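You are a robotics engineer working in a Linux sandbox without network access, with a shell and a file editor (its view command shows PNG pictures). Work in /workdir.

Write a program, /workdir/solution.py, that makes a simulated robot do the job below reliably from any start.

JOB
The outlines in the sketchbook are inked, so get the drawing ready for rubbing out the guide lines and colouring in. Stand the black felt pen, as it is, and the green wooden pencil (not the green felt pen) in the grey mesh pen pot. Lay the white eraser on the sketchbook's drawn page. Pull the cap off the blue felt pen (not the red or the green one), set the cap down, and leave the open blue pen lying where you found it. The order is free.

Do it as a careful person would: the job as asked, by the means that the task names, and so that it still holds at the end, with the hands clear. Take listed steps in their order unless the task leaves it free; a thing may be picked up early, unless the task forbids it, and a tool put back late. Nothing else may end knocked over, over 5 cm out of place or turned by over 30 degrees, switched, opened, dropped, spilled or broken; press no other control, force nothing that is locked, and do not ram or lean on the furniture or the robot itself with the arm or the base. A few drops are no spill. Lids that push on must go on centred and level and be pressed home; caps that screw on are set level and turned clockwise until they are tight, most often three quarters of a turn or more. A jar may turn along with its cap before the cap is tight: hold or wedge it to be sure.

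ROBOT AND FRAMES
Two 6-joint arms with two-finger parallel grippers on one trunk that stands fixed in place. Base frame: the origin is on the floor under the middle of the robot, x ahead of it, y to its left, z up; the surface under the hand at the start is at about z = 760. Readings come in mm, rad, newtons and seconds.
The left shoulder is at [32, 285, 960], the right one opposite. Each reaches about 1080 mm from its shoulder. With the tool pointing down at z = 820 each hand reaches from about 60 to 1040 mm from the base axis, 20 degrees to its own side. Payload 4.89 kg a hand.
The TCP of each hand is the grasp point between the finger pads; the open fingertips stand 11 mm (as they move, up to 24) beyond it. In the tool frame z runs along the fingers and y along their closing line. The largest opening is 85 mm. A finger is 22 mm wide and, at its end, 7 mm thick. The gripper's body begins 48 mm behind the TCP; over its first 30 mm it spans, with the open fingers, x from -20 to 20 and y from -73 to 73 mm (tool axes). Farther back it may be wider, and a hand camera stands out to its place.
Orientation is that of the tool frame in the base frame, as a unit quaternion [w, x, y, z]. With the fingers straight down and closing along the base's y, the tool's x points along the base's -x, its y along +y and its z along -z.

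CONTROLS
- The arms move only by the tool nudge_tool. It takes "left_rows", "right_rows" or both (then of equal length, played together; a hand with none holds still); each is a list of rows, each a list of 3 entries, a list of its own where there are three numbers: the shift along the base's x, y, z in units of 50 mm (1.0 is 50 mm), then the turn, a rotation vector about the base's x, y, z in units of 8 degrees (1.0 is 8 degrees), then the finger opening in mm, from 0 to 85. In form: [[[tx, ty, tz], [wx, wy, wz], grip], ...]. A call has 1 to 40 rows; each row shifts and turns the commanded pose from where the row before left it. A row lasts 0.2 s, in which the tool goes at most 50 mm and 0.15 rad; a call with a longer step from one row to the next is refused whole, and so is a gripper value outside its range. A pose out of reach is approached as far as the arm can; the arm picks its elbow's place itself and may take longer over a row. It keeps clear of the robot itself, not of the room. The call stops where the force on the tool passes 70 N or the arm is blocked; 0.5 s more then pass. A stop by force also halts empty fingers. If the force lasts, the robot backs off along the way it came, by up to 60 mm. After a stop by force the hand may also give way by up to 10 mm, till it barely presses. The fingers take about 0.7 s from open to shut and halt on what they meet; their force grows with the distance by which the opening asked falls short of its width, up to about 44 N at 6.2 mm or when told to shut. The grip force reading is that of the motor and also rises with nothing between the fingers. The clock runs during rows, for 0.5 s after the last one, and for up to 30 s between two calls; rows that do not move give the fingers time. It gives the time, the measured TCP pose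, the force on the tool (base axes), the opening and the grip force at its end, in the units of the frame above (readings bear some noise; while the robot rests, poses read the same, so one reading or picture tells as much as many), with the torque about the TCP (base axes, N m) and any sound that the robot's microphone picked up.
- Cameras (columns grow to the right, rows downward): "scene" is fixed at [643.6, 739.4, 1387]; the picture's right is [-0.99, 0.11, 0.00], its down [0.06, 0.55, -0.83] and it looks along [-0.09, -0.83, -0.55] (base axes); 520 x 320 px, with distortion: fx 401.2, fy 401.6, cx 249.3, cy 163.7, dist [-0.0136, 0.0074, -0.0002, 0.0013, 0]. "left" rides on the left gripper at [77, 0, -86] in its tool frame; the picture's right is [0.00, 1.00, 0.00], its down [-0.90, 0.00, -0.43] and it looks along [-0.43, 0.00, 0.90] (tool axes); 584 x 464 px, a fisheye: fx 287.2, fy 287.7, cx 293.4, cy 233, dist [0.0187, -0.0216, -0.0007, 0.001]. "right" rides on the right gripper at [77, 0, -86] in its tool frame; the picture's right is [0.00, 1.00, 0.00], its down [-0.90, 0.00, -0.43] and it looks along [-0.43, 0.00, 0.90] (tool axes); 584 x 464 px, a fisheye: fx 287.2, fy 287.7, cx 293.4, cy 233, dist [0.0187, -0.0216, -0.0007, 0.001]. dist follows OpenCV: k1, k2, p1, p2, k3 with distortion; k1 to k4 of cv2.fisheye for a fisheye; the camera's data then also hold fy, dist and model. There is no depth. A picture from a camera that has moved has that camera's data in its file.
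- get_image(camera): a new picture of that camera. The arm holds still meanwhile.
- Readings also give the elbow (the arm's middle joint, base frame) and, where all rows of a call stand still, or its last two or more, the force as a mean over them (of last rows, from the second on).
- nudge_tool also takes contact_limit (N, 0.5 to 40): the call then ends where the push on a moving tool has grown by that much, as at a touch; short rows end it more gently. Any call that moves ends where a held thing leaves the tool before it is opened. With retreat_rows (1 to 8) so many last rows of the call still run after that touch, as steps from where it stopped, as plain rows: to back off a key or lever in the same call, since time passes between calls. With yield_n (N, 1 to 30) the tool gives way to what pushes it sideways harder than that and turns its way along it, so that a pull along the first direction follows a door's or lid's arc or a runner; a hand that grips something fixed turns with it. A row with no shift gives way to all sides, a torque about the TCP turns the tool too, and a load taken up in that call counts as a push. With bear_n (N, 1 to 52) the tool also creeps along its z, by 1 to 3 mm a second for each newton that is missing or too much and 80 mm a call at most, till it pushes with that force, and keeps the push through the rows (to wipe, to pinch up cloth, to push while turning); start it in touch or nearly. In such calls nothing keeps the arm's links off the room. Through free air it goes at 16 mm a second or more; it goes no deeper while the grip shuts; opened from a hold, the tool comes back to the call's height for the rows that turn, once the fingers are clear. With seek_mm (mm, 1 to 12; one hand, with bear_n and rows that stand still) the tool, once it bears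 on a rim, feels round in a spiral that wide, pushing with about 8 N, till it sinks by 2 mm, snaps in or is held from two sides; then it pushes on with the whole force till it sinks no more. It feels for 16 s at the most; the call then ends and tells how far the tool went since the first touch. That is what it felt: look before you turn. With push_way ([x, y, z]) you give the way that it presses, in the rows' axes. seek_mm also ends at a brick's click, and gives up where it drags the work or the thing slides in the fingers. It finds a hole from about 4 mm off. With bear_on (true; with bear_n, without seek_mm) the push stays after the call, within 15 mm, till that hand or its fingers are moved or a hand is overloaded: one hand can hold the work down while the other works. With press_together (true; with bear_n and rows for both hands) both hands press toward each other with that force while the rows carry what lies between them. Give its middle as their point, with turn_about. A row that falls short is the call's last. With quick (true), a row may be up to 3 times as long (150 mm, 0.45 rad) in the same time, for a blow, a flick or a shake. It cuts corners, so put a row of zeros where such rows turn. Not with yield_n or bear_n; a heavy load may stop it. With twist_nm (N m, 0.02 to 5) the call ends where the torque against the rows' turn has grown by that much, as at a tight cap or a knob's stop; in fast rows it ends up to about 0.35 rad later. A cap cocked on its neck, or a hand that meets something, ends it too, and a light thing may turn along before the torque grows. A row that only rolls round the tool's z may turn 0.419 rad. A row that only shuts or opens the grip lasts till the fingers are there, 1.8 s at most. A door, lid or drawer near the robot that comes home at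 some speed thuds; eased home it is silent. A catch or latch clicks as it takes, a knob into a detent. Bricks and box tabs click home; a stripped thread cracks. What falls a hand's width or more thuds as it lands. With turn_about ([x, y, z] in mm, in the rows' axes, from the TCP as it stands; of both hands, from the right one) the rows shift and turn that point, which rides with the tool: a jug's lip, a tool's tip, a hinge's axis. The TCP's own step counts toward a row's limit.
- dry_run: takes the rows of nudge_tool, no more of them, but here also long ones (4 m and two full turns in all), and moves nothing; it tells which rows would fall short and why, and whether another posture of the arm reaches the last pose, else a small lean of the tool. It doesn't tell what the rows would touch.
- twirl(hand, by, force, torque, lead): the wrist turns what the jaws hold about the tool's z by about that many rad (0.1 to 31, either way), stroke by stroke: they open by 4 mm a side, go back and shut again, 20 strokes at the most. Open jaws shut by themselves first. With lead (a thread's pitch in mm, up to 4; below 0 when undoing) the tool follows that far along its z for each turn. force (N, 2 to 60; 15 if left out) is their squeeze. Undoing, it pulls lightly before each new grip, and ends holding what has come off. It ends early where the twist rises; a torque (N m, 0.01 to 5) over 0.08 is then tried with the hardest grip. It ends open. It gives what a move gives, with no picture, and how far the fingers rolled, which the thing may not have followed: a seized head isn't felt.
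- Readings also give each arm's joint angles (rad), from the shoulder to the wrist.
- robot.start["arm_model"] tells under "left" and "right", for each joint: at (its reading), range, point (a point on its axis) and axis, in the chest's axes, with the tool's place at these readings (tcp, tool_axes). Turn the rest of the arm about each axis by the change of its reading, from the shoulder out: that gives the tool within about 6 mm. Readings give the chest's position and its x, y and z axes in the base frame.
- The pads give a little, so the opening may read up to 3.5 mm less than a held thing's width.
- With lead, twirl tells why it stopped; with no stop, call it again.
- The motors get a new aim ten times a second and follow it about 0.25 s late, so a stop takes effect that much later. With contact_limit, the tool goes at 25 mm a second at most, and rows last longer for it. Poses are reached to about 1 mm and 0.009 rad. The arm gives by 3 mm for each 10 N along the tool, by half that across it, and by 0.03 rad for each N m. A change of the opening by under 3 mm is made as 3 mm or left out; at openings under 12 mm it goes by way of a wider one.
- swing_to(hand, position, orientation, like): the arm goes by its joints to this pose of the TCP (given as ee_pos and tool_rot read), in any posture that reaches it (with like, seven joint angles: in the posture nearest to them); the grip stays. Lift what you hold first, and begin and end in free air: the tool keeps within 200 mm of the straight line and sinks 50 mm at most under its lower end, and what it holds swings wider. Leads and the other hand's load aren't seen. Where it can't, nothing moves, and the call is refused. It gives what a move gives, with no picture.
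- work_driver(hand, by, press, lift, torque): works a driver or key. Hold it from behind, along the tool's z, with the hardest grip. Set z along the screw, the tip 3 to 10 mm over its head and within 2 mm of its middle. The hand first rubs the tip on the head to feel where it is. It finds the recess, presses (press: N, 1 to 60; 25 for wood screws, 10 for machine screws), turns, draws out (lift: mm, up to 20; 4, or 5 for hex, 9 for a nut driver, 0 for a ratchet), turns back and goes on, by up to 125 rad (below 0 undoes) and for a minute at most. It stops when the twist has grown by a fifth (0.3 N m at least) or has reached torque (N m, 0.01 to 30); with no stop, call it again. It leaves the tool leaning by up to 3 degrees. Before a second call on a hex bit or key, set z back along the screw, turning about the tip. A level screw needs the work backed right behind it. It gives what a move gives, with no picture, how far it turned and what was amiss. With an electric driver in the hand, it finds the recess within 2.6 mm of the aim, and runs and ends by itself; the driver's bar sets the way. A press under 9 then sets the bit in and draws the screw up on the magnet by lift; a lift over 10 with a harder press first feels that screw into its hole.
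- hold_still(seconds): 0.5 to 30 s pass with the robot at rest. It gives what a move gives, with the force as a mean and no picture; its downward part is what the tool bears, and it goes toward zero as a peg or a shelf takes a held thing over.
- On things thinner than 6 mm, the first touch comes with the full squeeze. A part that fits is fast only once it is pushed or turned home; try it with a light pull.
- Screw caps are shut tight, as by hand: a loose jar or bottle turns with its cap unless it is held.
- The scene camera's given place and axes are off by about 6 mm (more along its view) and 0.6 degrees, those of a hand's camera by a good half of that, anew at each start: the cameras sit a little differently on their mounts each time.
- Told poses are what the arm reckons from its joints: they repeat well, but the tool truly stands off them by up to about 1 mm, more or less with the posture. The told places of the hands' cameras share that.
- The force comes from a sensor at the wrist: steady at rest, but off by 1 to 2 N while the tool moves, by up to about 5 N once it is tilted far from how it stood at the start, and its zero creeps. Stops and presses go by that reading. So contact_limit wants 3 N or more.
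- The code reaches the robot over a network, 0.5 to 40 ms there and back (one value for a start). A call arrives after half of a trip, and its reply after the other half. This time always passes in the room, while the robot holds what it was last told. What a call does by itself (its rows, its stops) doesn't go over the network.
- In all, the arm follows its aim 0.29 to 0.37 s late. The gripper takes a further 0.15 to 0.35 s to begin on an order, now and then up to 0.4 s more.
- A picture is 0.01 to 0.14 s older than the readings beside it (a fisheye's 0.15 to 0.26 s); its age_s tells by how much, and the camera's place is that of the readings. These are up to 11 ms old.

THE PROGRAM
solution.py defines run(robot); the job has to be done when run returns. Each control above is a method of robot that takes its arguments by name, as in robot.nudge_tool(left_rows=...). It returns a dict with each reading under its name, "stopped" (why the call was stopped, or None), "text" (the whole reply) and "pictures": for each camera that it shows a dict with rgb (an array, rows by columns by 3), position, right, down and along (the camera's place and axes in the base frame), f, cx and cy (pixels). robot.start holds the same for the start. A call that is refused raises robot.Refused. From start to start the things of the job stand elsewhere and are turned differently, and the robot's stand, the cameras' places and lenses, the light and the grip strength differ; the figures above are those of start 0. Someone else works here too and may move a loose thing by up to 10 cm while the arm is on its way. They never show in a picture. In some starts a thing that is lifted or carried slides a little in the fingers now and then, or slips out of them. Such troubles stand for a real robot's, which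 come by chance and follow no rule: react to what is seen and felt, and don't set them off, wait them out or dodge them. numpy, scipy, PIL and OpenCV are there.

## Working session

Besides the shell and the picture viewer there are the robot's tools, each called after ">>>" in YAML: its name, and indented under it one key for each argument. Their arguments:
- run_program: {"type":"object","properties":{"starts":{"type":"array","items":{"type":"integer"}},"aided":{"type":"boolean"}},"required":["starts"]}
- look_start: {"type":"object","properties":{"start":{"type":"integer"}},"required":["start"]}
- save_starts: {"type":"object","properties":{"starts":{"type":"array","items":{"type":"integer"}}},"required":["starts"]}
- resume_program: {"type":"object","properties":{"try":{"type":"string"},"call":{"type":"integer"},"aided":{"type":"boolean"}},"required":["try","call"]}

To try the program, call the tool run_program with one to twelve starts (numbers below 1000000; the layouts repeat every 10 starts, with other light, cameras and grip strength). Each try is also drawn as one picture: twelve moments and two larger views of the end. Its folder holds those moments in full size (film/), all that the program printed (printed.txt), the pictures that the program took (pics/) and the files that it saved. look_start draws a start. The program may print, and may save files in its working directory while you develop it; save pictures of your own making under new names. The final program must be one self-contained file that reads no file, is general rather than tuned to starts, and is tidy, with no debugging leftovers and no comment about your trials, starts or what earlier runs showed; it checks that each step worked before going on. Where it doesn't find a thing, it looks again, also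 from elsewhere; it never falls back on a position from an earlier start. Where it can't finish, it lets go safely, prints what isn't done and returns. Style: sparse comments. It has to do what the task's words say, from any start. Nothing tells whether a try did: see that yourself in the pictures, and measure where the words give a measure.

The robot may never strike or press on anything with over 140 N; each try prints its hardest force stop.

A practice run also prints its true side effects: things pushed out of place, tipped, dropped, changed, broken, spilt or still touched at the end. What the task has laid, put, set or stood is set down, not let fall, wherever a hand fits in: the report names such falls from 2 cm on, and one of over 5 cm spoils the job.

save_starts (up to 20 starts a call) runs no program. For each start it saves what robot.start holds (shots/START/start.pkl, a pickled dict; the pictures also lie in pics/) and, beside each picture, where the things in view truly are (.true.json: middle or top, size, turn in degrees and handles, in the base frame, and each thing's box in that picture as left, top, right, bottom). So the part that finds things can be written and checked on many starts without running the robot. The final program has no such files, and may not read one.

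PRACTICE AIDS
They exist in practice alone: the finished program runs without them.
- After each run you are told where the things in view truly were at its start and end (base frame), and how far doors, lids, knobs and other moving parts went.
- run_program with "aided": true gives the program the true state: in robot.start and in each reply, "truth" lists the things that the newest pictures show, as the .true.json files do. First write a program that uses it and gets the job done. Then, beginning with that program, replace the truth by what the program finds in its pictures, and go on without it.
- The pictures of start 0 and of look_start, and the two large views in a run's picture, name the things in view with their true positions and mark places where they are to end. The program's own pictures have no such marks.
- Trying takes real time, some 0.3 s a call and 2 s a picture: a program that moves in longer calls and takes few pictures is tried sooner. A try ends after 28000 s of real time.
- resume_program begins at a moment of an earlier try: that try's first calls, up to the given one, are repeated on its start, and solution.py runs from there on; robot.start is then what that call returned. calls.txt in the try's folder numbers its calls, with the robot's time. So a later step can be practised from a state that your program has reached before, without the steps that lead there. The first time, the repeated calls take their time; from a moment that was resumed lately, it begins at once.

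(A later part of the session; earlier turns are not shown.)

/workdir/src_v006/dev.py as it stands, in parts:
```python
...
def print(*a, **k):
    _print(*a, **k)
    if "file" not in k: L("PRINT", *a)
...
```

```bash
cd /workdir && cat src/p4_plan.py
```

```text
# ---------------------------------------------------------------- planning

HOVER = 32.0
PULL = 42.0
RELEASE = 22  # the opening that lets a pen go in the pot
BY_THE_TIP = {BLACK: 41.0, PENCIL: 53.0}  # where a pen is held to stand it tip up
MIDDLE = np.array([620.0, -150.0])  # both hands work with ease about here


@dataclass(eq=False)
class Grip:
    hand: str
    pose: Pose
    width: float
    cost: float = 0.0

    @property
    def opening(self):
        return int(self.width + 22)

    def resembles(self, grip):
        return self.hand == grip.hand and norm(self.pose.world(CAMERA) - grip.pose.world(CAMERA)) < 40

    def load(self, thing):
        return Load(thing.kind, self.pose.local(thing.ends), self.pose.local(thing.spheres), self.width)


def follow(pose, old, new):
    """The pose that is to `new` what the given one is to `old`."""
    return Pose(new.point(*old.offset(pose.at)) + (pose.at[2] - old.at[2]) * UP,
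                pose.heading + new.angle - old.angle, pose.lean)


def cheapest(options):
    """The rest of the (cost, ...) tuple with the lowest finite cost, or None."""
    best = min(options, key=lambda option: option[0], default=(np.inf,))
    return best[1:] if np.isfinite(best[0]) else None


def share_seen(pose, points, blockers):
    """The share of the points that the hand's camera would show."""
    eye = pose.world(CAMERA)
    rays = points - eye
    lengths = norm(rays)[:, None]
    rays = rays / lengths
    x, _, z = (rays @ pose.axes).T
    off_axis = np.arccos(np.clip(0.9 * z - 0.43 * x, -1, 1))
    framed = (off_axis < 0.9) & (off_axis * abs(0.9 * x + 0.43 * z) < 0.74 * np.sin(off_axis))
    blockers = blockers[norm(blockers[:, :3] - eye) > blockers[:, 3] + 30]
    along = np.clip(rays @ (blockers[:, :3] - eye).T, 0, lengths)
    blocked = norm(eye + along[..., None] * rays[:, None] - blockers[:, :3]) < 1.1 * blockers[:, 3] + 5
    return (framed & ~blocked.any(1)).mean()


class Planner:
    def __init__(self, rig, desk):
        self.rig, self.desk = rig, desk
        self.used = []  # grips that were begun; a second try takes another

    def twist(self, hand, pose):
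        return abs(wrap(pose.heading - self.rig.arms[hand].azimuth(pose)))

    def free(self, hand, pose):
        body = self.rig.body(hand, pose, 85, self.rig.load[hand])
        return body is not None and gap(body, self.desk.tall()) > 20 and self.desk.headroom(body) > 0

    def look(self, thing, tried):
        """A hand and a pose for a close look at the thing, unlike those already tried."""
        options = []
        points = thing.spheres[:: 1 + len(thing.spheres) // 30, :3]
        blockers = self.desk.tall() if thing.kind != POT else joined([])
        nearest = 190 if thing.kind in (POT, BOOK) or tried else 140
        for hand, turn, lean, distance in product(HANDS, (0, -35, 35, -70, 70, -110, 110), (0, 20, 35),
                                                  (nearest, nearest + 45, nearest + 100)):
            outward = thing.at - self.rig.arms[hand].base
            pose = Pose(np.zeros(3), bearing(outward) + turn, lean)
            pose = pose.moved(thing.at - pose.world((17, 0, distance)))
            cost = (0.2 * abs(turn) + 0.3 * distance + 0.2 * abs(outward[1])
                    + abs(lean - np.interp(thing.at[0], (780, 900), (0, 20)))
                    + sum(60 for old in tried if norm(old.world(CAMERA) - pose.world(CAMERA)) < 70))
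            options.append((cost, hand, pose))
        best = (np.inf,)
        for cost, hand, pose in sorted(options, key=lambda option: option[0]):
            if cost < best[0] and self.free(hand, pose):
                cost += 1500 * (1 - share_seen(pose, points, joined([blockers, pose.world(hand_shape(85))])))
                if cost < best[0]:
                    best = cost, hand, pose
        if best[0] == np.inf:
            raise Trouble(f"there is no place from which to look at the {thing.kind}")
        return best[1:]

    def strain(self, grip, but):
        """What it costs to work at this pose, among all things `but` some; infinite if it can't be."""
        hand, pose = grip.hand, grip.pose
        body = self.rig.body(hand, pose, grip.opening)
        if body is None or self.rig.arms[hand].links(pose.moved((HOVER + 10) * UP)) is None:
            return np.inf
        pads, rest = body[:PADS], body[PADS:]
        margin = min(gap(body, self.desk.tall()) - 8, gap(pads, self.desk.flat(*but)) - 3,
                     gap(rest, self.desk.flat(*(kind for kind in but if kind != BOOK))) - 3,
                     (rest[:, 2] - rest[:, 3]).min() - TABLE - 6)
        low = body[body[:, 2] - body[:, 3] < CLUTTER]
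        crowding = np.max(low[:, 3] + 5 - self.desk.room(low), initial=0)
        return (np.inf if margin < 0 else 3 * max(0, 12 - margin) + crowding + 0.5 * abs(pose.lean)
                + 0.06 * self.twist(hand, pose) + 10 * (self.rig.arms[hand].links(pose, 30) is None))

    def grips(self, thing, places, leans, turns=(0, 180)):
        """Ways to take a lying thing, the easiest first."""
        rear, front, width, _ = SIZE[thing.kind]
        on_book, grips = thing.at[2] > PAGE, []
        for hand, along, lean, turn in product(HANDS, places, leans, turns):
            at, lengthwise = thing.point(along), turn % 180 != 0
            if lengthwise and along:
                continue
            grip = Grip(hand, None, front - rear if lengthwise else width)
            at[2] += finger_drop(grip.opening, lean) - half_height(thing.kind)
            grip.pose = Pose(at, thing.angle + turn, lean)
            grip.cost = (self.strain(grip, [thing.kind] + [BOOK] * int(on_book))
                         + 0.6 * abs(along - places[0]) + 25 * lengthwise + 1.5 * max(0, abs(lean) - 25)
                         + 20 * sum(grip.resembles(old) for old in self.used))
            grips.append(grip)
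        return sorted((grip for grip in grips if grip.cost < np.inf), key=lambda grip: grip.cost)

    def laying(self, grip, thing, spots):
        """(cost, pose) for laying the gripped thing on each of the (cost, thing) spots."""
        for cost, spot in spots:
            pose = follow(grip.pose, thing, spot)
            but = [thing.kind] + [BOOK] * int(spot.at[2] > PAGE)
            yield (cost + self.strain(replace(grip, pose=pose), but)
                   + 0.04 * abs(wrap(spot.angle - thing.angle)), pose)

    def page_spots(self):
        book, spots = self.desk.things[BOOK], []
        others = self.desk.flat(ERASER, BOOK)
        for along, across, turn in product((0, -20, 20, -40, 40), (0, -16, 16, -32, 32), range(0, 360, 20)):
            spot = Thing(ERASER, book.point(along, across) + half_height(ERASER) * UP, book.angle + turn)
            if self.desk.on_page(spot.spheres, 20) and gap(spot.spheres, others) > 8:
                spots.append((np.hypot(along, across), spot))
        return spots

    def table_spots(self, thing, near, turns, avoid=()):
        """Bare places for the thing about a point."""
        others, spots = joined([self.desk.flat(thing.kind), self.desk.tall(), *avoid]), []
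        for x, y, turn in product(range(-200, 201, 25), range(-200, 201, 25), turns):
            spot = Thing(thing.kind, np.array([near[0] + x, near[1] + y, TABLE + half_height(thing.kind)]),
                         thing.angle + turn)
            if self.desk.room(spot.spheres).min() > 35 and gap(spot.spheres, others) > 30:
                spots.append((0.3 * np.hypot(x, y), spot))
        return sorted(spots, key=lambda spot: spot[0])[:150]

    def shifting(self, thing, spots):
        """A grip and the pose to which it takes the thing, for the best of the spots."""
        places = SIZE[thing.kind][0] * np.array([0, 0.38, -0.38, 0.7, -0.7, 0.86])
        turns = (0, 180, 90, -90) if thing.kind == ERASER else (0, 180)
        grips = self.grips(thing, places, (0, 15, 25, 35, 45, -15, -25, -35, -45), turns)
        best, seen = None, set()
        for grip in grips:
            if best and grip.cost >= best[0]:
                break
            key = grip.hand, grip.pose.lean, grip.width
            if key not in seen or len(spots) == 1:
                seen.add(key)
                for cost, pose in self.laying(grip, thing, spots):
                    if grip.cost + cost < (best[0] if best else np.inf):
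                        best = grip.cost + cost, grip, pose
        return best and best[1:]

    def apart(self, grip, mate):
        """The gap between two hands that work together, and while either one hovers."""
        gaps = []
        for rise, mate_rise in ((0, 0), (HOVER, 0), (0, HOVER)):
            gaps.append(gap(self.rig.body(grip.hand, grip.pose.moved(rise * UP), grip.opening),
                            self.rig.body(mate.hand, mate.pose.moved(mate_rise * UP), mate.opening)))
        return min(gaps)

    def uncapping(self, pen):
        """The grip on the barrel, the place where the pen lies for the pull, and the grip on the cap."""
        holds = self.grips(pen, (-30, -45, -15), (15, 25, -15, -25, -35))
        places = [(0.0, pen)] + [(30 + cost + 0.2 * abs(wrap(spot.angle - pen.angle)), spot) for cost, spot
                                 in self.table_spots(pen, pen.at, (0, 90 - pen.angle, -90 - pen.angle))[::3]]
        best = (np.inf,)
        for place_cost, place in places:
            if not holds or place_cost + holds[0].cost > best[0]:
                break
            for pull in self.grips(place, (CAP_AT,), (15, 25, -15, -25, -35)):
                pull.width = SIZE[CAP][2]
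                pulled = replace(pull, pose=pull.pose.moved(PULL * towards(place.angle)))
                cap = Thing(CAP, place.point(CAP_AT + PULL), place.angle)
                if gap(cap.spheres, self.desk.flat(BLUE)) < 8:
                    continue
                pull_cost = place_cost + max(pull.cost, self.strain(pulled, [BLUE]))
                for hold in holds:
                    if hold.hand != pull.hand and pull_cost + hold.cost < best[0]:
                        held = replace(hold, pose=follow(hold.pose, pen, place))
                        cost = pull_cost + max(hold.cost, self.strain(held, [BLUE]))
                        margin = self.apart(held, pull) if cost < best[0] else 0
                        if margin > 12 and cost + max(0, 22 - margin) < best[0]:
                            best = cost + max(0, 22 - margin), hold, place, pull
        return cheapest([best])

    def insertions(self, hand, load, heading):
        """(cost, entry, final) poses that bring the pen's rear end to the floor of the pot."""
        pot, (foot, top) = self.desk.things[POT], load.ends
        rim = np.array([(*(pot.at + 38 * towards(a) + (POT_RIM - TABLE - 2) * UP), 2.5) for a in range(0, 360, 8)])
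        standing = joined(beads(*ends, 4.5) for ends in self.desk.standing.values())
        upright = np.degrees(np.arctan2(foot[0] - top[0], foot[2] - top[2]))
        sides = (0, -8, 8, -15, 15) if len(standing) else (0,)
        for angle, (tilt, run), side in product(range(-180, 180, 15), ((12, 14), (20, 19)), sides):
            pose = Pose(np.zeros(3), angle, upright - tilt)
            middle = pot.at + side * towards(angle + 90) - pose.world(foot)
            entry = pose.moved(middle + (POT_RIM + 18 - TABLE) * UP)
            final = pose.moved(middle - run * towards(angle) + (POT_FLOOR - TABLE) * UP)
            body = self.rig.body(hand, final, RELEASE)
            if body is None or any(self.rig.arms[hand].links(p) is None for p in (entry, final.backed(60))):
                continue
            way = joined(final.moved(s * (entry.at - final.at)).world(load.spheres) for s in (0, 0.3, 0.6, 1))
            margins = np.array([gap(body, joined([rim, standing])), 31.5 - np.hypot(run, side), gap(way, standing)])
            if margins[0] > 3:
                yield ((np.maximum(0, (16, 16, 14) - margins) ** 2).sum() / 3 + 0.6 * abs(pose.lean)
                       + 0.06 * (abs(wrap(angle - heading)) + self.twist(hand, final)), entry, final)

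    def meetings(self, grip, pen):
        """(cost, offering pose, the other hand's grip, the pen as offered) for handing a pen over."""
        taker = other(grip.hand)
        for x, y, turn in product((0, 70, -70), (0, -80, 80, 160, 260), (0, -30, 30)):
            offered = Thing(pen.kind, np.array([*(MIDDLE + (x, y)), CARRY + 6]),
                            (90 if taker == "left" else -90) + turn)
            offer = replace(grip, pose=follow(grip.pose, pen, offered))
            cost = (self.strain(offer, [pen.kind]) + 0.05 * norm(offered.at - pen.at)
                    + np.maximum(0, 120 - self.desk.room(offered.spheres)).max() / 4)
            if cost < np.inf:
                take = Grip(taker, Pose(offered.point(BY_THE_TIP[pen.kind]), offered.angle, -40).backed(9), grip.width)
                cost += self.strain(take, [pen.kind])
                margin = self.apart(offer, take) if cost < np.inf else 0
                if margin > 12:
                    yield cost + 2 * max(0, 28 - margin), offer.pose, take, offered

    def potting(self, pen):
        """A grip on the pen, and how the other hand takes it over; a grip off the table is the last resort."""
        def ending(grip, thing):
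            return min((cost for cost, *_ in self.insertions(grip.hand, grip.load(thing), grip.pose.heading)),
                       default=np.inf)

        options = [(grip.cost + ending(grip, pen) + 150, grip, None)
                   for grip in self.grips(pen, (BY_THE_TIP[pen.kind] - 4,), (-30,), (0,))]
        for grip in self.grips(pen, (-32, -48), (15, 25, 35, -15, -25, -35)):
            if grip.pose.axes[:, 2] @ towards(pen.angle) > 0:
                meeting = min(self.meetings(grip, pen), key=lambda m: m[0], default=None)
                if meeting:
                    options.append((grip.cost + meeting[0] + ending(*meeting[2:]), grip, meeting[1:]))
        return cheapest(options)
```

```bash
cd /workdir && cat src/p5_job.py; cat etest.py; cat build.sh; cat src/dev.py; cat src/fault.py
```

```text
# ---------------------------------------------------------------- the job

PASSES, TRIES = 3, 5
# Hand, x, y, heading and lean of the views that together cover the desk, and a second set.
SURVEYS = ((("right", 660, -330, 0, 0), ("right", 660, -110, 0, 0), ("left", 660, 400, 0, 0),
            ("left", 660, 130, 0, 0), ("left", 860, 40, -25, 10)),
           (("right", 600, -420, -50, 0), ("right", 700, -200, 50, 0), ("left", 600, 130, -70, 0),
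            ("left", 640, 480, 50, 0), ("left", 860, 330, 0, 10), ("left", 840, 60, 15, 15)))


class Job:
    def __init__(self, robot):
        self.desk = Desk()
        self.rig = Rig(robot, self.desk)
        self.plan = Planner(self.rig, self.desk)
        self.home = None  # where the blue pen was found
        self.offered = set()  # the pens that have been taken to the pot
        self.doubted = []  # things that once didn't show to the hand above them
        self.looker = self.latest = None

    # Finding things

    def go(self, hand, pose):
        rig, idle = self.rig, other(hand)
        body = rig.body(hand, pose, rig.opening[hand], slack=0)
        if body is not None and not rig.load[idle] and gap(body, rig.occupied(idle)) < 110:
            rig.park(idle)
        rig.travel(hand, pose)

    def look(self, hand, pose):
        if not self.rig.load[hand]:
            self.rig.opening[hand] = 85
        self.go(hand, pose)
        self.looker, self.latest = hand, self.rig.view(hand)
        return self.latest

    def spot(self, view, kind, near=None, within=0.0):
        """The best match on the table or on the page."""
        book = self.desk.things.get(BOOK)
        found = [detect(view, form, PAGE if kind == BOOK else TABLE, near, within) for form in forms(kind)]
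        if book and kind in SIZE and (near is None or norm(near - book.at) < within + 130):
            found += [detect(view, form, PAGE, near if within else book.at, within or 130) for form in forms(kind)]
            found = [thing for thing in found if thing and (
                self.desk.on_page(thing.at, -4) if thing.at[2] > PAGE else not self.desk.on_page(thing.at, 4))]
        return max(filter(None, found), key=lambda thing: thing.score, default=None)

    def survey(self, places):
        views = []
        for hand, x, y, heading, lean in places:
            views.append(self.look(hand, Pose(np.array([x, y, TABLE + 300.0 - 3 * lean]), heading, lean)))
            self.desk.chart(views[-1])
        return views

    def candidates(self, kind, views):
        found = [self.spot(view, kind) for view in views]
        distinct = []
        for thing in sorted(filter(None, found), key=lambda thing: -thing.score):
            if thing.score > ENOUGH[thing.kind] - 0.15 and all(norm(thing.at - old.at) > 40 for old in distinct):
                distinct.append(thing)
        return distinct[:2]

    def inspect(self, guess):
        """Looks closely at a thing that should be about there, from elsewhere too if need be."""
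        tried = []
        for _ in range(3):
            hand, pose = self.plan.look(guess, tried)
            view = self.look(hand, pose)
            thing = self.spot(view, guess.kind, guess.at, 170)
            if thing and thing.score > ENOUGH[thing.kind]:
                self.desk.note(thing)
                if norm(thing.at - guess.at) < 45:
                    if thing.kind != POT:
                        self.pot_moved(view, 15, whole=True)
                    return thing
                guess = thing
            else:
                tried.append(pose)
        return None

    def pot_moved(self, view, leeway, whole=False):
        """Whether the view shows the pot away from its place; it is then noted anew."""
        pot = self.desk.things.get(POT)
        seen = pot and detect(view, POT, TABLE, pot.at, 130, whole)
        moved = bool(seen and seen.score > ENOUGH[POT] and norm(seen.at - pot.at) > leeway)
        if moved:
            self.desk.note(seen)
        return moved

    def confirm(self, view, thing):
        """The last look at a thing. Where it fails, but a new search finds the same place, that counts."""
        found_again = any(old.kind == thing.kind and norm(old.at - thing.at) < 10 for old in self.doubted)
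        if not found_again and still_there(view, thing) < 0.53:
            self.doubted.append(thing)
            raise Trouble(f"the {thing.kind} is no longer where it was")

    def guesses(self, kind):
        yield from [self.desk.things[form] for form in forms(kind) if form in self.desk.things]
        for places in SURVEYS:
            yield from self.candidates(kind, self.survey(places))

    def locate(self, kind):
        for guess in self.guesses(kind):
            thing = self.inspect(guess)
            if thing:
                return thing
        raise Trouble(f"the {kind} is not to be found")

    # Handling things

    def close_on(self, grip, kind):
        self.rig.grip(grip.hand, 0)
        if not -3 < self.rig.width(grip.hand) - grip.width < 3.5:
            self.rig.grip(grip.hand, grip.opening)
            raise Trouble(f"the {grip.hand} hand missed the {kind}")

    def hover(self, grip):
        self.plan.used.append(grip)
        self.rig.grip(grip.hand, grip.opening)
        self.go(grip.hand, grip.pose.moved(HOVER * UP))

    def reach_down(self, grip):
        """From the hover to just clear of the ground; gives the grip as it then sits on the thing."""
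        rig, hand, lean = self.rig, grip.hand, grip.pose.lean
        if not rig.feel(hand, grip.pose.moved(-5 * UP)):
            return replace(grip, pose=rig.pose[hand])
        height = rig.pose[hand].at[2] - grip.pose.at[2]
        if height > 22:
            raise Trouble(f"the {hand} hand met something on its way down")
        growth = finger_drop(grip.width - 3, lean) - finger_drop(grip.opening, lean) + 0.4
        rig.move(hand, grip.pose.moved((height + growth) * UP))
        return replace(grip, pose=grip.pose.moved(growth * UP))

    def take(self, grip, thing):
        """Closes the hand on a lying thing."""
        rig, hand = self.rig, grip.hand
        self.hover(grip)
        self.confirm(rig.view(hand), thing)
        grip = self.reach_down(grip)
        self.close_on(grip, thing.kind)
        rig.load[hand] = grip.load(thing)
        self.desk.forget(thing.kind)

    def lower(self, hand, pose):
        """Carries the load over a place and feels it down."""
        self.go(hand, pose.moved(14 * UP))
        if not self.rig.feel(hand, pose.moved(-10 * UP), step=2):
            raise Trouble(f"there is nothing under the {self.rig.load[hand].kind}")

    def let_go(self, hand):
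        rig = self.rig
        load, rig.load[hand] = rig.load[hand], None
        self.desk.note(self.desk.settled(load.lying(rig.pose[hand])))
        rig.grip(hand, int(load.width + 8))
        rig.move(hand, rig.pose[hand].moved(HOVER * UP), step=8)

    def put_aside(self, hand, avoid=()):
        """Lays what the hand holds on the nearest bare place."""
        load, pose = self.rig.load[hand], self.rig.pose[hand]
        along = load.ends[1] - load.ends[0]
        if abs(along[1]) < norm(along) / 2:
            pose = replace(pose, lean=np.degrees(np.arctan(-along[2] / along[0])))
        thing = load.lying(pose)
        spots = self.plan.table_spots(thing, thing.at, (0, -45, 45), avoid)
        place = cheapest(self.plan.laying(Grip(hand, pose, load.width), thing, spots))
        if not place:
            raise Trouble(f"there is no room for the {load.kind}")
        self.lower(hand, place[0])
        self.let_go(hand)

    def shift(self, thing, spots=()):
        """Lays the thing on one of the spots or, failing that, in the open where it is easier to take."""
        plan = (self.plan.shifting(thing, spots)
                or self.plan.shifting(thing, self.plan.table_spots(thing, MIDDLE, (0, -thing.angle))))
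        if not plan:
            raise Trouble(f"the {thing.kind} can't be taken")
        grip, pose = plan
        self.take(grip, thing)
        self.lower(grip.hand, pose)
        self.let_go(grip.hand)

    def free_hands(self):
        """Lays down what the hands still hold, the higher one first, and lifts them off the desk."""
        rig = self.rig
        for hand in sorted(HANDS, key=lambda hand: (bool(rig.load[hand]), -rig.pose[hand].at[2])):
            load, pose = rig.load[hand], rig.pose[hand]
            try:
                if load:
                    thing = load.lying(pose)
                    if thing.at[2] < self.desk.settled(thing).at[2] + 5:
                        self.let_go(hand)
                    else:
                        self.put_aside(hand)
                elif pose.at[2] < PAGE + HOVER:
                    rig.move(hand, pose.moved(HOVER * UP), step=8)
            except Trouble as trouble:
                print(trouble)

    # The steps: each tells whether it finds its part done, and else works on it.

    def uncap(self):
        pen = self.locate(BLUE)
        home = self.home or pen
        if pen.kind == BLUE:
            self.pull_cap(pen)
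        elif norm((pen.at - home.at)[:2]) > 18 or abs(wrap(pen.angle - home.angle)) > 12:
            self.shift(pen, [(0, replace(home, kind=OPEN_BLUE))])
        else:
            return True
        return False

    def pull_cap(self, pen):
        rig, plan = self.rig, self.plan.uncapping(pen)
        if not plan:
            raise Trouble("there is no room to pull the cap off")
        hold, place, pull = plan
        self.take(hold, pen)
        self.home = self.home or pen
        if place is not pen:
            self.lower(hold.hand, follow(hold.pose, pen, place))
        held = rig.load[hold.hand].lying(rig.pose[hold.hand])
        pull = replace(pull, pose=follow(pull.pose, place, held))
        self.hover(pull)
        self.reach_down(pull)
        self.close_on(pull, CAP)
        pull = replace(pull, pose=rig.pose[pull.hand])
        rig.load[pull.hand] = pull.load(Thing(CAP, held.point(CAP_AT), held.angle))
        rig.move(pull.hand, pull.pose.moved(PULL * towards(held.angle)), step=5)
        held, home = (replace(thing, kind=OPEN_BLUE) for thing in (held, self.home))
        rig.load[hold.hand] = replace(hold, pose=rig.pose[hold.hand]).load(held)
        self.put_aside(pull.hand, [home.spheres, held.spheres])
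        if norm(held.at - home.at) > 10:
            rig.park(pull.hand)
            self.lower(hold.hand, follow(hold.pose, pen, home))
        self.let_go(hold.hand)

    def lay_eraser(self):
        self.locate(BOOK)
        eraser = self.locate(ERASER)
        if self.desk.on_page(eraser.spheres, 10):
            return True
        self.shift(eraser, self.plan.page_spots())
        return False

    def stand(self, kind):
        self.look_into_pot()
        if kind in self.desk.standing:
            return True
        pen = self.locate(kind)
        self.offered.discard(kind)
        plan = self.plan.potting(pen)
        if not plan:
            self.shift(pen)
            return False
        grip, meeting = plan
        self.take(grip, pen)
        if meeting:
            self.hand_over(grip, pen, *meeting)
        self.insert(meeting[1].hand if meeting else grip.hand)
        return False

    def hand_over(self, grip, pen, offer, take, offered):
        rig = self.rig
        rig.grip(take.hand, take.opening)
        rig.travel(grip.hand, offer)
        held = rig.load[grip.hand].lying(rig.pose[grip.hand])
        take = replace(take, pose=follow(take.pose, offered, held))
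        rig.travel(take.hand, take.pose.moved(HOVER * UP))
        if rig.feel(take.hand, take.pose, step=4):
            raise Trouble(f"the {take.hand} hand met something on its way to the {pen.kind}")
        self.close_on(take, pen.kind)
        rig.load[take.hand], rig.load[grip.hand] = take.load(held), None
        rig.grip(grip.hand, grip.opening)
        rig.move(grip.hand, rig.pose[grip.hand].moved(HOVER * UP), step=10)
        rig.park(grip.hand)

    def insertion(self, hand):
        plan = cheapest(self.plan.insertions(hand, self.rig.load[hand], self.rig.pose[hand].heading))
        if not plan:
            raise Trouble("the pot is out of reach")
        return plan

    def insert(self, hand):
        rig = self.rig
        load = rig.load[hand]
        self.offered.add(load.kind)
        for _ in range(4):
            entry, final = self.insertion(hand)
            view = self.look(hand, entry)
            if self.pot_moved(view, 14):
                continue
            self.confirm(view, self.desk.things[POT])
            rig.feel(hand, final.moved(-6 * UP), step=3.5)
            ends = rig.pose[hand].world(load.ends)
            if ends[0, 2] < POT_FLOOR + 25 and not self.pot_moved(rig.view(hand), 30):
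                rig.load[hand] = None
                rig.grip(hand, RELEASE)
                rig.move(hand, rig.pose[hand].backed(60), step=12)
                self.desk.standing[load.kind] = ends
                return
            rig.move(hand, entry)
        raise Trouble(f"the {load.kind} doesn't go into the pot")

    def look_into_pot(self):
        """Finds the pot, and in it the pens that may have got there."""
        pot, tried = self.locate(POT), []
        view, found = self.latest, {}
        while True:
            for kind in self.offered - set(found):
                score, ends = standing_in(view, pot, kind)
                if score > 0.58:
                    found[kind] = ends
            if len(found) == len(self.offered) or len(tried) == 2:
                break
            tried.append(self.rig.pose[self.looker])
            view = self.look(*self.plan.look(pot, tried))
        self.desk.standing = found
        for kind in found:
            self.desk.forget(kind)

    # The whole

    def attempt(self, name, action):
        try:
            return action()
        except Exception as trouble:
            print(f"{name}: {trouble}")
            self.free_hands()
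            return False

    def get_bearings(self):
        views = self.survey(SURVEYS[0])
        for kind in (BOOK, POT, BLUE, BLACK, ERASER, PENCIL):
            for thing in self.candidates(kind, views)[:1]:
                self.desk.note(thing)

    def run(self):
        steps = {"uncapping the blue pen": self.uncap,
                 "standing the black pen in the pot": partial(self.stand, BLACK),
                 "laying the eraser on the page": self.lay_eraser,
                 "standing the pencil in the pot": partial(self.stand, PENCIL)}
        self.attempt("looking round", self.get_bearings)
        for _ in range(PASSES):
            handled = len(self.plan.used)
            undone = [name for name, step in steps.items()
                      if not any(self.attempt(name, step) for _ in range(TRIES))]
            if len(self.plan.used) == handled:
                break
        for hand in HANDS:
            self.attempt("clearing the hands", partial(self.rig.park, hand))
        print("Not done: " + ", ".join(undone) if undone else "Done.")


def run(robot):
    Job(robot).run()
# eraser views with truth
from solution import *
import pickle,sys,glob,json
def eraser_views(prefix):
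    for f in sorted(glob.glob(f'runs/{prefix}*/views.pkl')):
        for i,x in enumerate(pickle.load(open(f,'rb'))):
            t=[t for t in x['truth'] or [] if t['name']=='eraser' and 'centre' in t]
            x['id']=f.split('/')[1].replace('_start','.')+f'/{i}';x['e']=t[0] if t else None
            yield x
if __name__=='__main__':
    T=[]
    for x in eraser_views('012'):
        e=x['e']
        if e and e['tilt']>20 and not x['load']:
            v=View(x['pic']);c=np.array(e['centre']);d=norm(v.eye-c)
            if '_true' in x['who'] or d>420: continue
            b=(int(c[0]-60),int(c[0]+60),int(c[1]-60),int(c[1]+60));im=v.plan(b,c[2]+(11 if e['tilt']<130 else 6))
            im=np.clip(np.nan_to_num(np.exp(im))*140,0,255).astype(np.uint8)[:,:,::-1].copy();cv2.putText(im,x['id'][4:]+f" {e['tilt']}",(1,9),0,.33,(0,0,255));T.append(im)
    print(len(T))
    while len(T)%11:T.append(0*T[0])
    cv2.imwrite('tmp/m.png',np.vstack([np.hstack(T[i:i+11]) for i in range(0,len(T),11)]))
#!/bin/sh
# ./build.sh [dev|fault]: concatenates the sources to solution.py
cat src/p1_geom.py > solution.py
for f in src/p2_vision.py src/p3_motion.py src/p4_plan.py src/p5_job.py; do cat $f >> solution.py; done
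[ -n "$1" ] && cat src/dev.py >> solution.py
[ "$1" = fault ] && cat src/fault.py >> solution.py
python3 -m py_compile solution.py


# ======== development logging
import pickle, time, traceback, inspect as _inspect
_log, _views, _state = open("log.txt", "w"), [], {"n": 0}
def _P(p): return f"{p.at.round(1).tolist()} h{wrap(p.heading):.1f} l{p.lean:.1f}".replace(", ", ",")
def _who(): return "<".join(f.function for f in _inspect.stack(0)[2:6] if f.function[0] not in "_<")
def L(*a): print(*a, file=_log, flush=True)
_seen = []
def _held(truth):
    rig = _state.get("rig")
    if not rig or not truth: return
    for h in HANDS:
        ld = rig.load[h]
        if ld:
            mid = ld.lying(rig.pose[h]).at; d = np.diff(rig.pose[h].world(ld.ends), axis=0)[0]
            t = min((t for t in truth if "centre" in t and "tilt" in t), key=lambda t: norm(t["centre"] - mid), default=None)
            if t and norm(t["centre"] - mid) < 60:
                L("     held", ld.kind, "|", t["name"], "err(tool)", ((t["centre"] - mid) @ rig.pose[h].axes).round(1), "tilt", t["tilt"], "exp", np.degrees(np.arccos(d[2] / norm(d))).round())
_prev = {}
def _moved(truth):
    _state.setdefault("truths", []).append((_state["n"], truth))
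_init = Rig.__init__
def _init2(self, *a): _init(self, *a); _state["rig"] = self
Rig.__init__ = _init2
_there = still_there
def still_there(view, thing):
    r = _there(view, thing); L(f"     there {thing.kind} {r:.2f}"); return r
_standing = standing_in
def standing_in(view, pot, kind):
    r = _standing(view, pot, kind); L(f"     standing {kind} {r[0]:.2f} {(r[1] - pot.at).round().tolist()}"); return r
_into = Job.look_into_pot
def _into2(self):
    _into(self)
    if EXTRA and self.desk.standing and len(self.desk.standing) > _state.get("extra", 0):
        _state["extra"] = len(self.desk.standing); pot = self.desk.things[POT]
        for turn in (-40, 50):
            p = Pose(np.zeros(3), bearing(pot.at - self.rig.arms["left"].base) + turn, 22); p = p.moved(pot.at + 60 * UP - p.world((17, 0, 150)))
            if self.plan.free("left", p): self.look("left", p)
Job.look_into_pot = _into2
EXTRA = False
class _Robot:
    def __init__(s, r): s.r, s.start, s.Refused = r, r.start, r.Refused
    def nudge_tool(s, **k):
        _state["n"] += 1
        r = s.r.nudge_tool(**k); h = "left" if "left_rows" in k else "right"
        L(f"#{_state['n']} t{r['t']:.0f} {h[0]} {_who()} n{len(k[h+'_rows'])} at{r[h+'_ee_pos']} F{r[h+'_wrist_force']} w{r['left_grip_width']}/{r['right_grip_width']}".replace(", ", ","), (r["stopped"] or "")[:110], ("SOUND " + str(r["sound"])) if r.get("sound") else "")
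        _state["last"] = r
        _held(r.get("truth")); _moved(r.get("truth"))
        return r
    def get_image(s, **k):
        _state["n"] += 1
        r = _state["pic"] = s.r.get_image(**k)
        return r
_view = Rig.view
def _view2(self, hand):
    v = _view(self, hand); r = _state["pic"]; truth = r.get("truth")
    _views.append(dict(n=_state["n"], who=_who(), hand=hand, pic=v.camera, truth=truth, pose=(self.pose[hand].at, self.pose[hand].heading, self.pose[hand].lean), width=self.width(hand),
                       mask=joined([self.pose[hand].world(hand_shape(round(max(self.width(hand), 0)))), self.occupied(other(hand))]),
                       load=self.load[hand] and (self.load[hand].kind, self.load[hand].ends), things={k: (t.at, t.angle) for k, t in self.desk.things.items()}, standing=dict(self.desk.standing)))
    L(f"#{_state['n']} VIEW {len(_views)-1} {hand[0]} {_who()} {_P(self.pose[hand])}")
    _held(truth)
    return v
Rig.view = _view2
_detect = detect
def detect(view, kind, ground, near=None, within=0.0, whole=True):
    t = _detect(view, kind, ground, near, within, whole)
    if near is not None and t and (t.score > 0.3 or ground == TABLE):
        err = ""
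        truth = [x for x in _state["pic"].get("truth") or [] if "centre" in x and x["name"] != "pen cap"]
        if truth and view.camera is _views[-1]["pic"]:
            x = min(truth, key=lambda x: norm(x["centre"][:2] - t.at[:2])); err = f"{x['name']} {(t.at[:2] - x['centre'][:2]).round(1)}"
        L(f"     {kind} {t.at.round(1)} a{t.angle:.1f} s{t.score:.2f} {err}")
    return t
_attempt = Job.attempt
def _attempt2(self, name, action):
    def wrapped():
        try: return action()
        except Trouble: raise
        except Exception:
            L(traceback.format_exc()); raise
    return _attempt(self, name, wrapped)
Job.attempt = _attempt2
_print = print
def print(*a, **k):
    _print(*a, **k)
    if "file" not in k: L("PRINT", *a)
def run(robot):
    t0 = time.process_time()
    try:
        Job(_Robot(robot)).run()
    except Exception:
        print(traceback.format_exc()[-900:])
    L("cpu", time.process_time() - t0)
    pickle.dump(_views, open("views.pkl", "wb")); pickle.dump(_state.get("truths"), open("truths.pkl", "wb"))


# ======== development: drops on purpose, chosen by the layout
_FAULTS = [(BLACK, "hand_over", .3), (BLACK, "hand_over", .8), (BLACK, "insert", .4), (BLACK, "insert", .9), (PENCIL, "hand_over", .5),
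           (PENCIL, "insert", .4), (PENCIL, "insert", .85), (CAP, "put_aside", .6), (ERASER, "shift", .72), (BLACK, "hand_over", .12)]
_POTS = [(625, 204), (664, 430), (652, 204), (848, 423), (619, 275), (818, 474), (617, 471), (730, 505), (661, 543), (718, 476)]
_play = Rig.play
def _play2(self, hand, path, **options):
    load = self.load[hand]
    if "fault" not in _state:
        pot = next(x for x in self.robot.start["truth"] if x["name"] == "pen pot" and "centre" in x)["centre"]
        _state["fault"] = _FAULTS[(int(np.argmin(norm(np.array(_POTS) - pot[:2]))) + SHIFT) % 10]; print("fault", _state["fault"])
    f = _state["fault"]; names = [x.function for x in _inspect.stack(0)]
    if f and load and load.kind == f[0] and f[1] in names and "travel" in names:
        _state["fault"] = None
        _play(self, hand, path[:max(2, int(len(path) * f[2]))])
        L("DROP", f, _P(self.pose[hand]), load.lying(self.pose[hand]).at)
        self.load[hand] = None; self.grip(hand, int(load.width + 12)); self.grip(hand, 0); self.load[hand] = load
        self.check_loads()
    return _play(self, hand, path, **options)
Rig.play = _play2
SHIFT = 0
```

```bash
cd /workdir && cat src/roll.py sub.py && cp -r src src_v010 && ls runs | awk -F_ '{print $1}' | uniq -c && ls runs/011_start5120 runs/011_start5120/pics | head -30 && ls runs/011_start5120/pics | wc -l && cat pshow.py && nproc
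```

```text
# ======== development: rolls the eraser over and takes pictures
def _true(job):
    job.rig.view("right")
    t = next(x for x in _state["pic"]["truth"] if x["name"] == "eraser" and "centre" in x); L("TRUE", t)
    return t
def _roll(job, at, h0, h1):
    rig = job.rig
    p = Pose(np.array([*at[:2], TABLE + finger_drop(62, 22) + 1]), 0, 22)
    rig.grip("right", 85); job.go("right", p.moved(40 * UP)); rig.move("right", p, step=6); rig.grip("right", 0)
    centre = p.local(np.array([*at[:2], TABLE + h0 / 2]))
    q = Pose(np.zeros(3), 0, -52); q = q.moved(np.array([*at[:2], TABLE + h1 / 2]) - q.world(centre))
    rig.move("right", p.moved(50 * UP)); rig.move("right", q.moved(60 * UP)); rig.move("right", q.moved(25 * UP)); rig.feel("right", q, step=2)
    rig.grip("right", 85); rig.move("right", rig.pose["right"].moved(60 * UP))
def _pictures(job, at):
    guess = Thing(ERASER, np.array([*at[:2], at[2]]), 90); tried = []
    for _ in range(3):
        h, p = job.plan.look(guess, tried); tried.append(p); job.look(h, p)
def _carry(job, t, w, h, to):
    at = np.array(t["centre"]); rig = job.rig
    p = Pose(np.array([*at[:2], TABLE + finger_drop(w, 20) + 1]), 90, 20)
    job.go("right", p.moved(40 * UP)); rig.grip("right", int(w + 22)); rig.view("right"); rig.move("right", p, step=6); rig.grip("right", 0)
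    q = Pose(np.array([*to[:2], p.at[2] + 16]), 30, 20)
    rig.move("right", p.moved(70 * UP)); rig.move("right", q.moved(54 * UP)); rig.move("right", q.moved(15 * UP)); rig.feel("right", q.moved(-10 * UP)); rig.grip("right", int(w + 22))
    down = rig.pose["right"]; rig.move("right", down.moved(32 * UP)); rig.view("right")
    _pictures(job, [*to[:2], PAGE + h / 2])
    return p, down
def _data(job):
    rig = job.rig; job.get_bearings(); e = job.locate(ERASER)
    place = job.desk.things[BLUE].at + (20, -190, 0)
    job.shift(e, [(0, Thing(ERASER, np.array([*place[:2], TABLE + 6]), a)) for a in (90, -90)]); job.desk.forget(ERASER)
    rig.park("left"); job.look("right", Pose(np.array([*place[:2], 900]), 0, 0))
    page = job.desk.things[BOOK].point(0, 0) + (-10, -40, 0)
    for h0, h1, w in ((12, 22, 12), (22, 12, 22)):
        _roll(job, np.array(_true(job)["centre"]), h0, h1)
        job.look("right", Pose(np.array([*place[:2], 900]), 0, 0)); t = _true(job); print(t["tilt"], t["centre"], end=" ")
        _pictures(job, t["centre"])
        for x, y in ((660, -330), (660, -110)): job.look("right", Pose(np.array([x, y, TABLE + 300.0]), 0, 0))
        p, down = _carry(job, t, w, h1, page)
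        if h1 == 22:
            job.go("right", down.moved(40 * UP)); rig.grip("right", int(w + 22)); rig.move("right", down, step=6); rig.grip("right", 0)
            rig.move("right", down.moved(54 * UP)); rig.move("right", p.moved(70 * UP)); rig.move("right", p.moved(15 * UP)); rig.feel("right", p.moved(-8 * UP)); rig.grip("right", 40); rig.move("right", p.moved(40 * UP))
            job.look("right", Pose(np.array([*place[:2], 900]), 0, 0))
Job.run = _data
def sub(f,*pairs):
    s=open('/workdir/src/'+f).read()
    for a,b in pairs:
        assert s.count(a)==1,(f,a,s.count(a))
        s=s.replace(a,b)
    open('/workdir/src/'+f,'w').write(s)
def cut(f,a,b,new):
    s=open('/workdir/src/'+f).read();i=s.index(a);j=s.index(b,i)
    open('/workdir/src/'+f,'w').write(s[:i]+new+s[j:])
      1 002
     10 003
      1 004
      4 005
     10 006
     10 007
     10 008
     10 009
     10 010
     12 011
      6 012
runs/011_start5120:
calls.txt
film
film.png
pics
printed.txt
solution.py

runs/011_start5120/pics:
000_left.json
000_left.png
000_right.json
000_right.png
000_scene.json
000_scene.png
002_right.json
002_right.png
004_right.json
004_right.png
007_left.json
007_left.png
011_left.json
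011_left.png
013_left.json
013_left.png
017_right.json
017_right.png
021_right.json
021_right.png
046_right.json
612
# pshow.py RUN cols scale n..: the program's own pictures by number -> tmp/m.png
import sys,cv2,numpy as np,glob,json
run=glob.glob(f'runs/{sys.argv[1]}*')[0];cols=int(sys.argv[2]);sc=float(sys.argv[3]);T=[]
for i in map(int,sys.argv[4:]):
    f=glob.glob(f'{run}/pics/{i:03d}_*.png')[0];t=cv2.resize(cv2.imread(f)[:380,60:530],None,fx=sc,fy=sc,interpolation=cv2.INTER_AREA)
    cv2.putText(t,f"{i} {np.round(json.load(open(f[:-3]+'json'))['position']).astype(int).tolist()}",(3,14),0,.45,(0,0,255));T.append(t)
while len(T)%cols:T.append(0*T[0])
cv2.imwrite('tmp/m.png',np.vstack([np.hstack(T[i:i+cols]) for i in range(0,len(T),cols)]))
2
```

```bash
cd /workdir && export PYTHONPATH=$PYTHONPATH:/workdir && python3 etest.py && python3 -c "
import cv2
im=cv2.imread('tmp/m.png');print(im.shape)"
```

```text
66
(720, 1320, 3)
```

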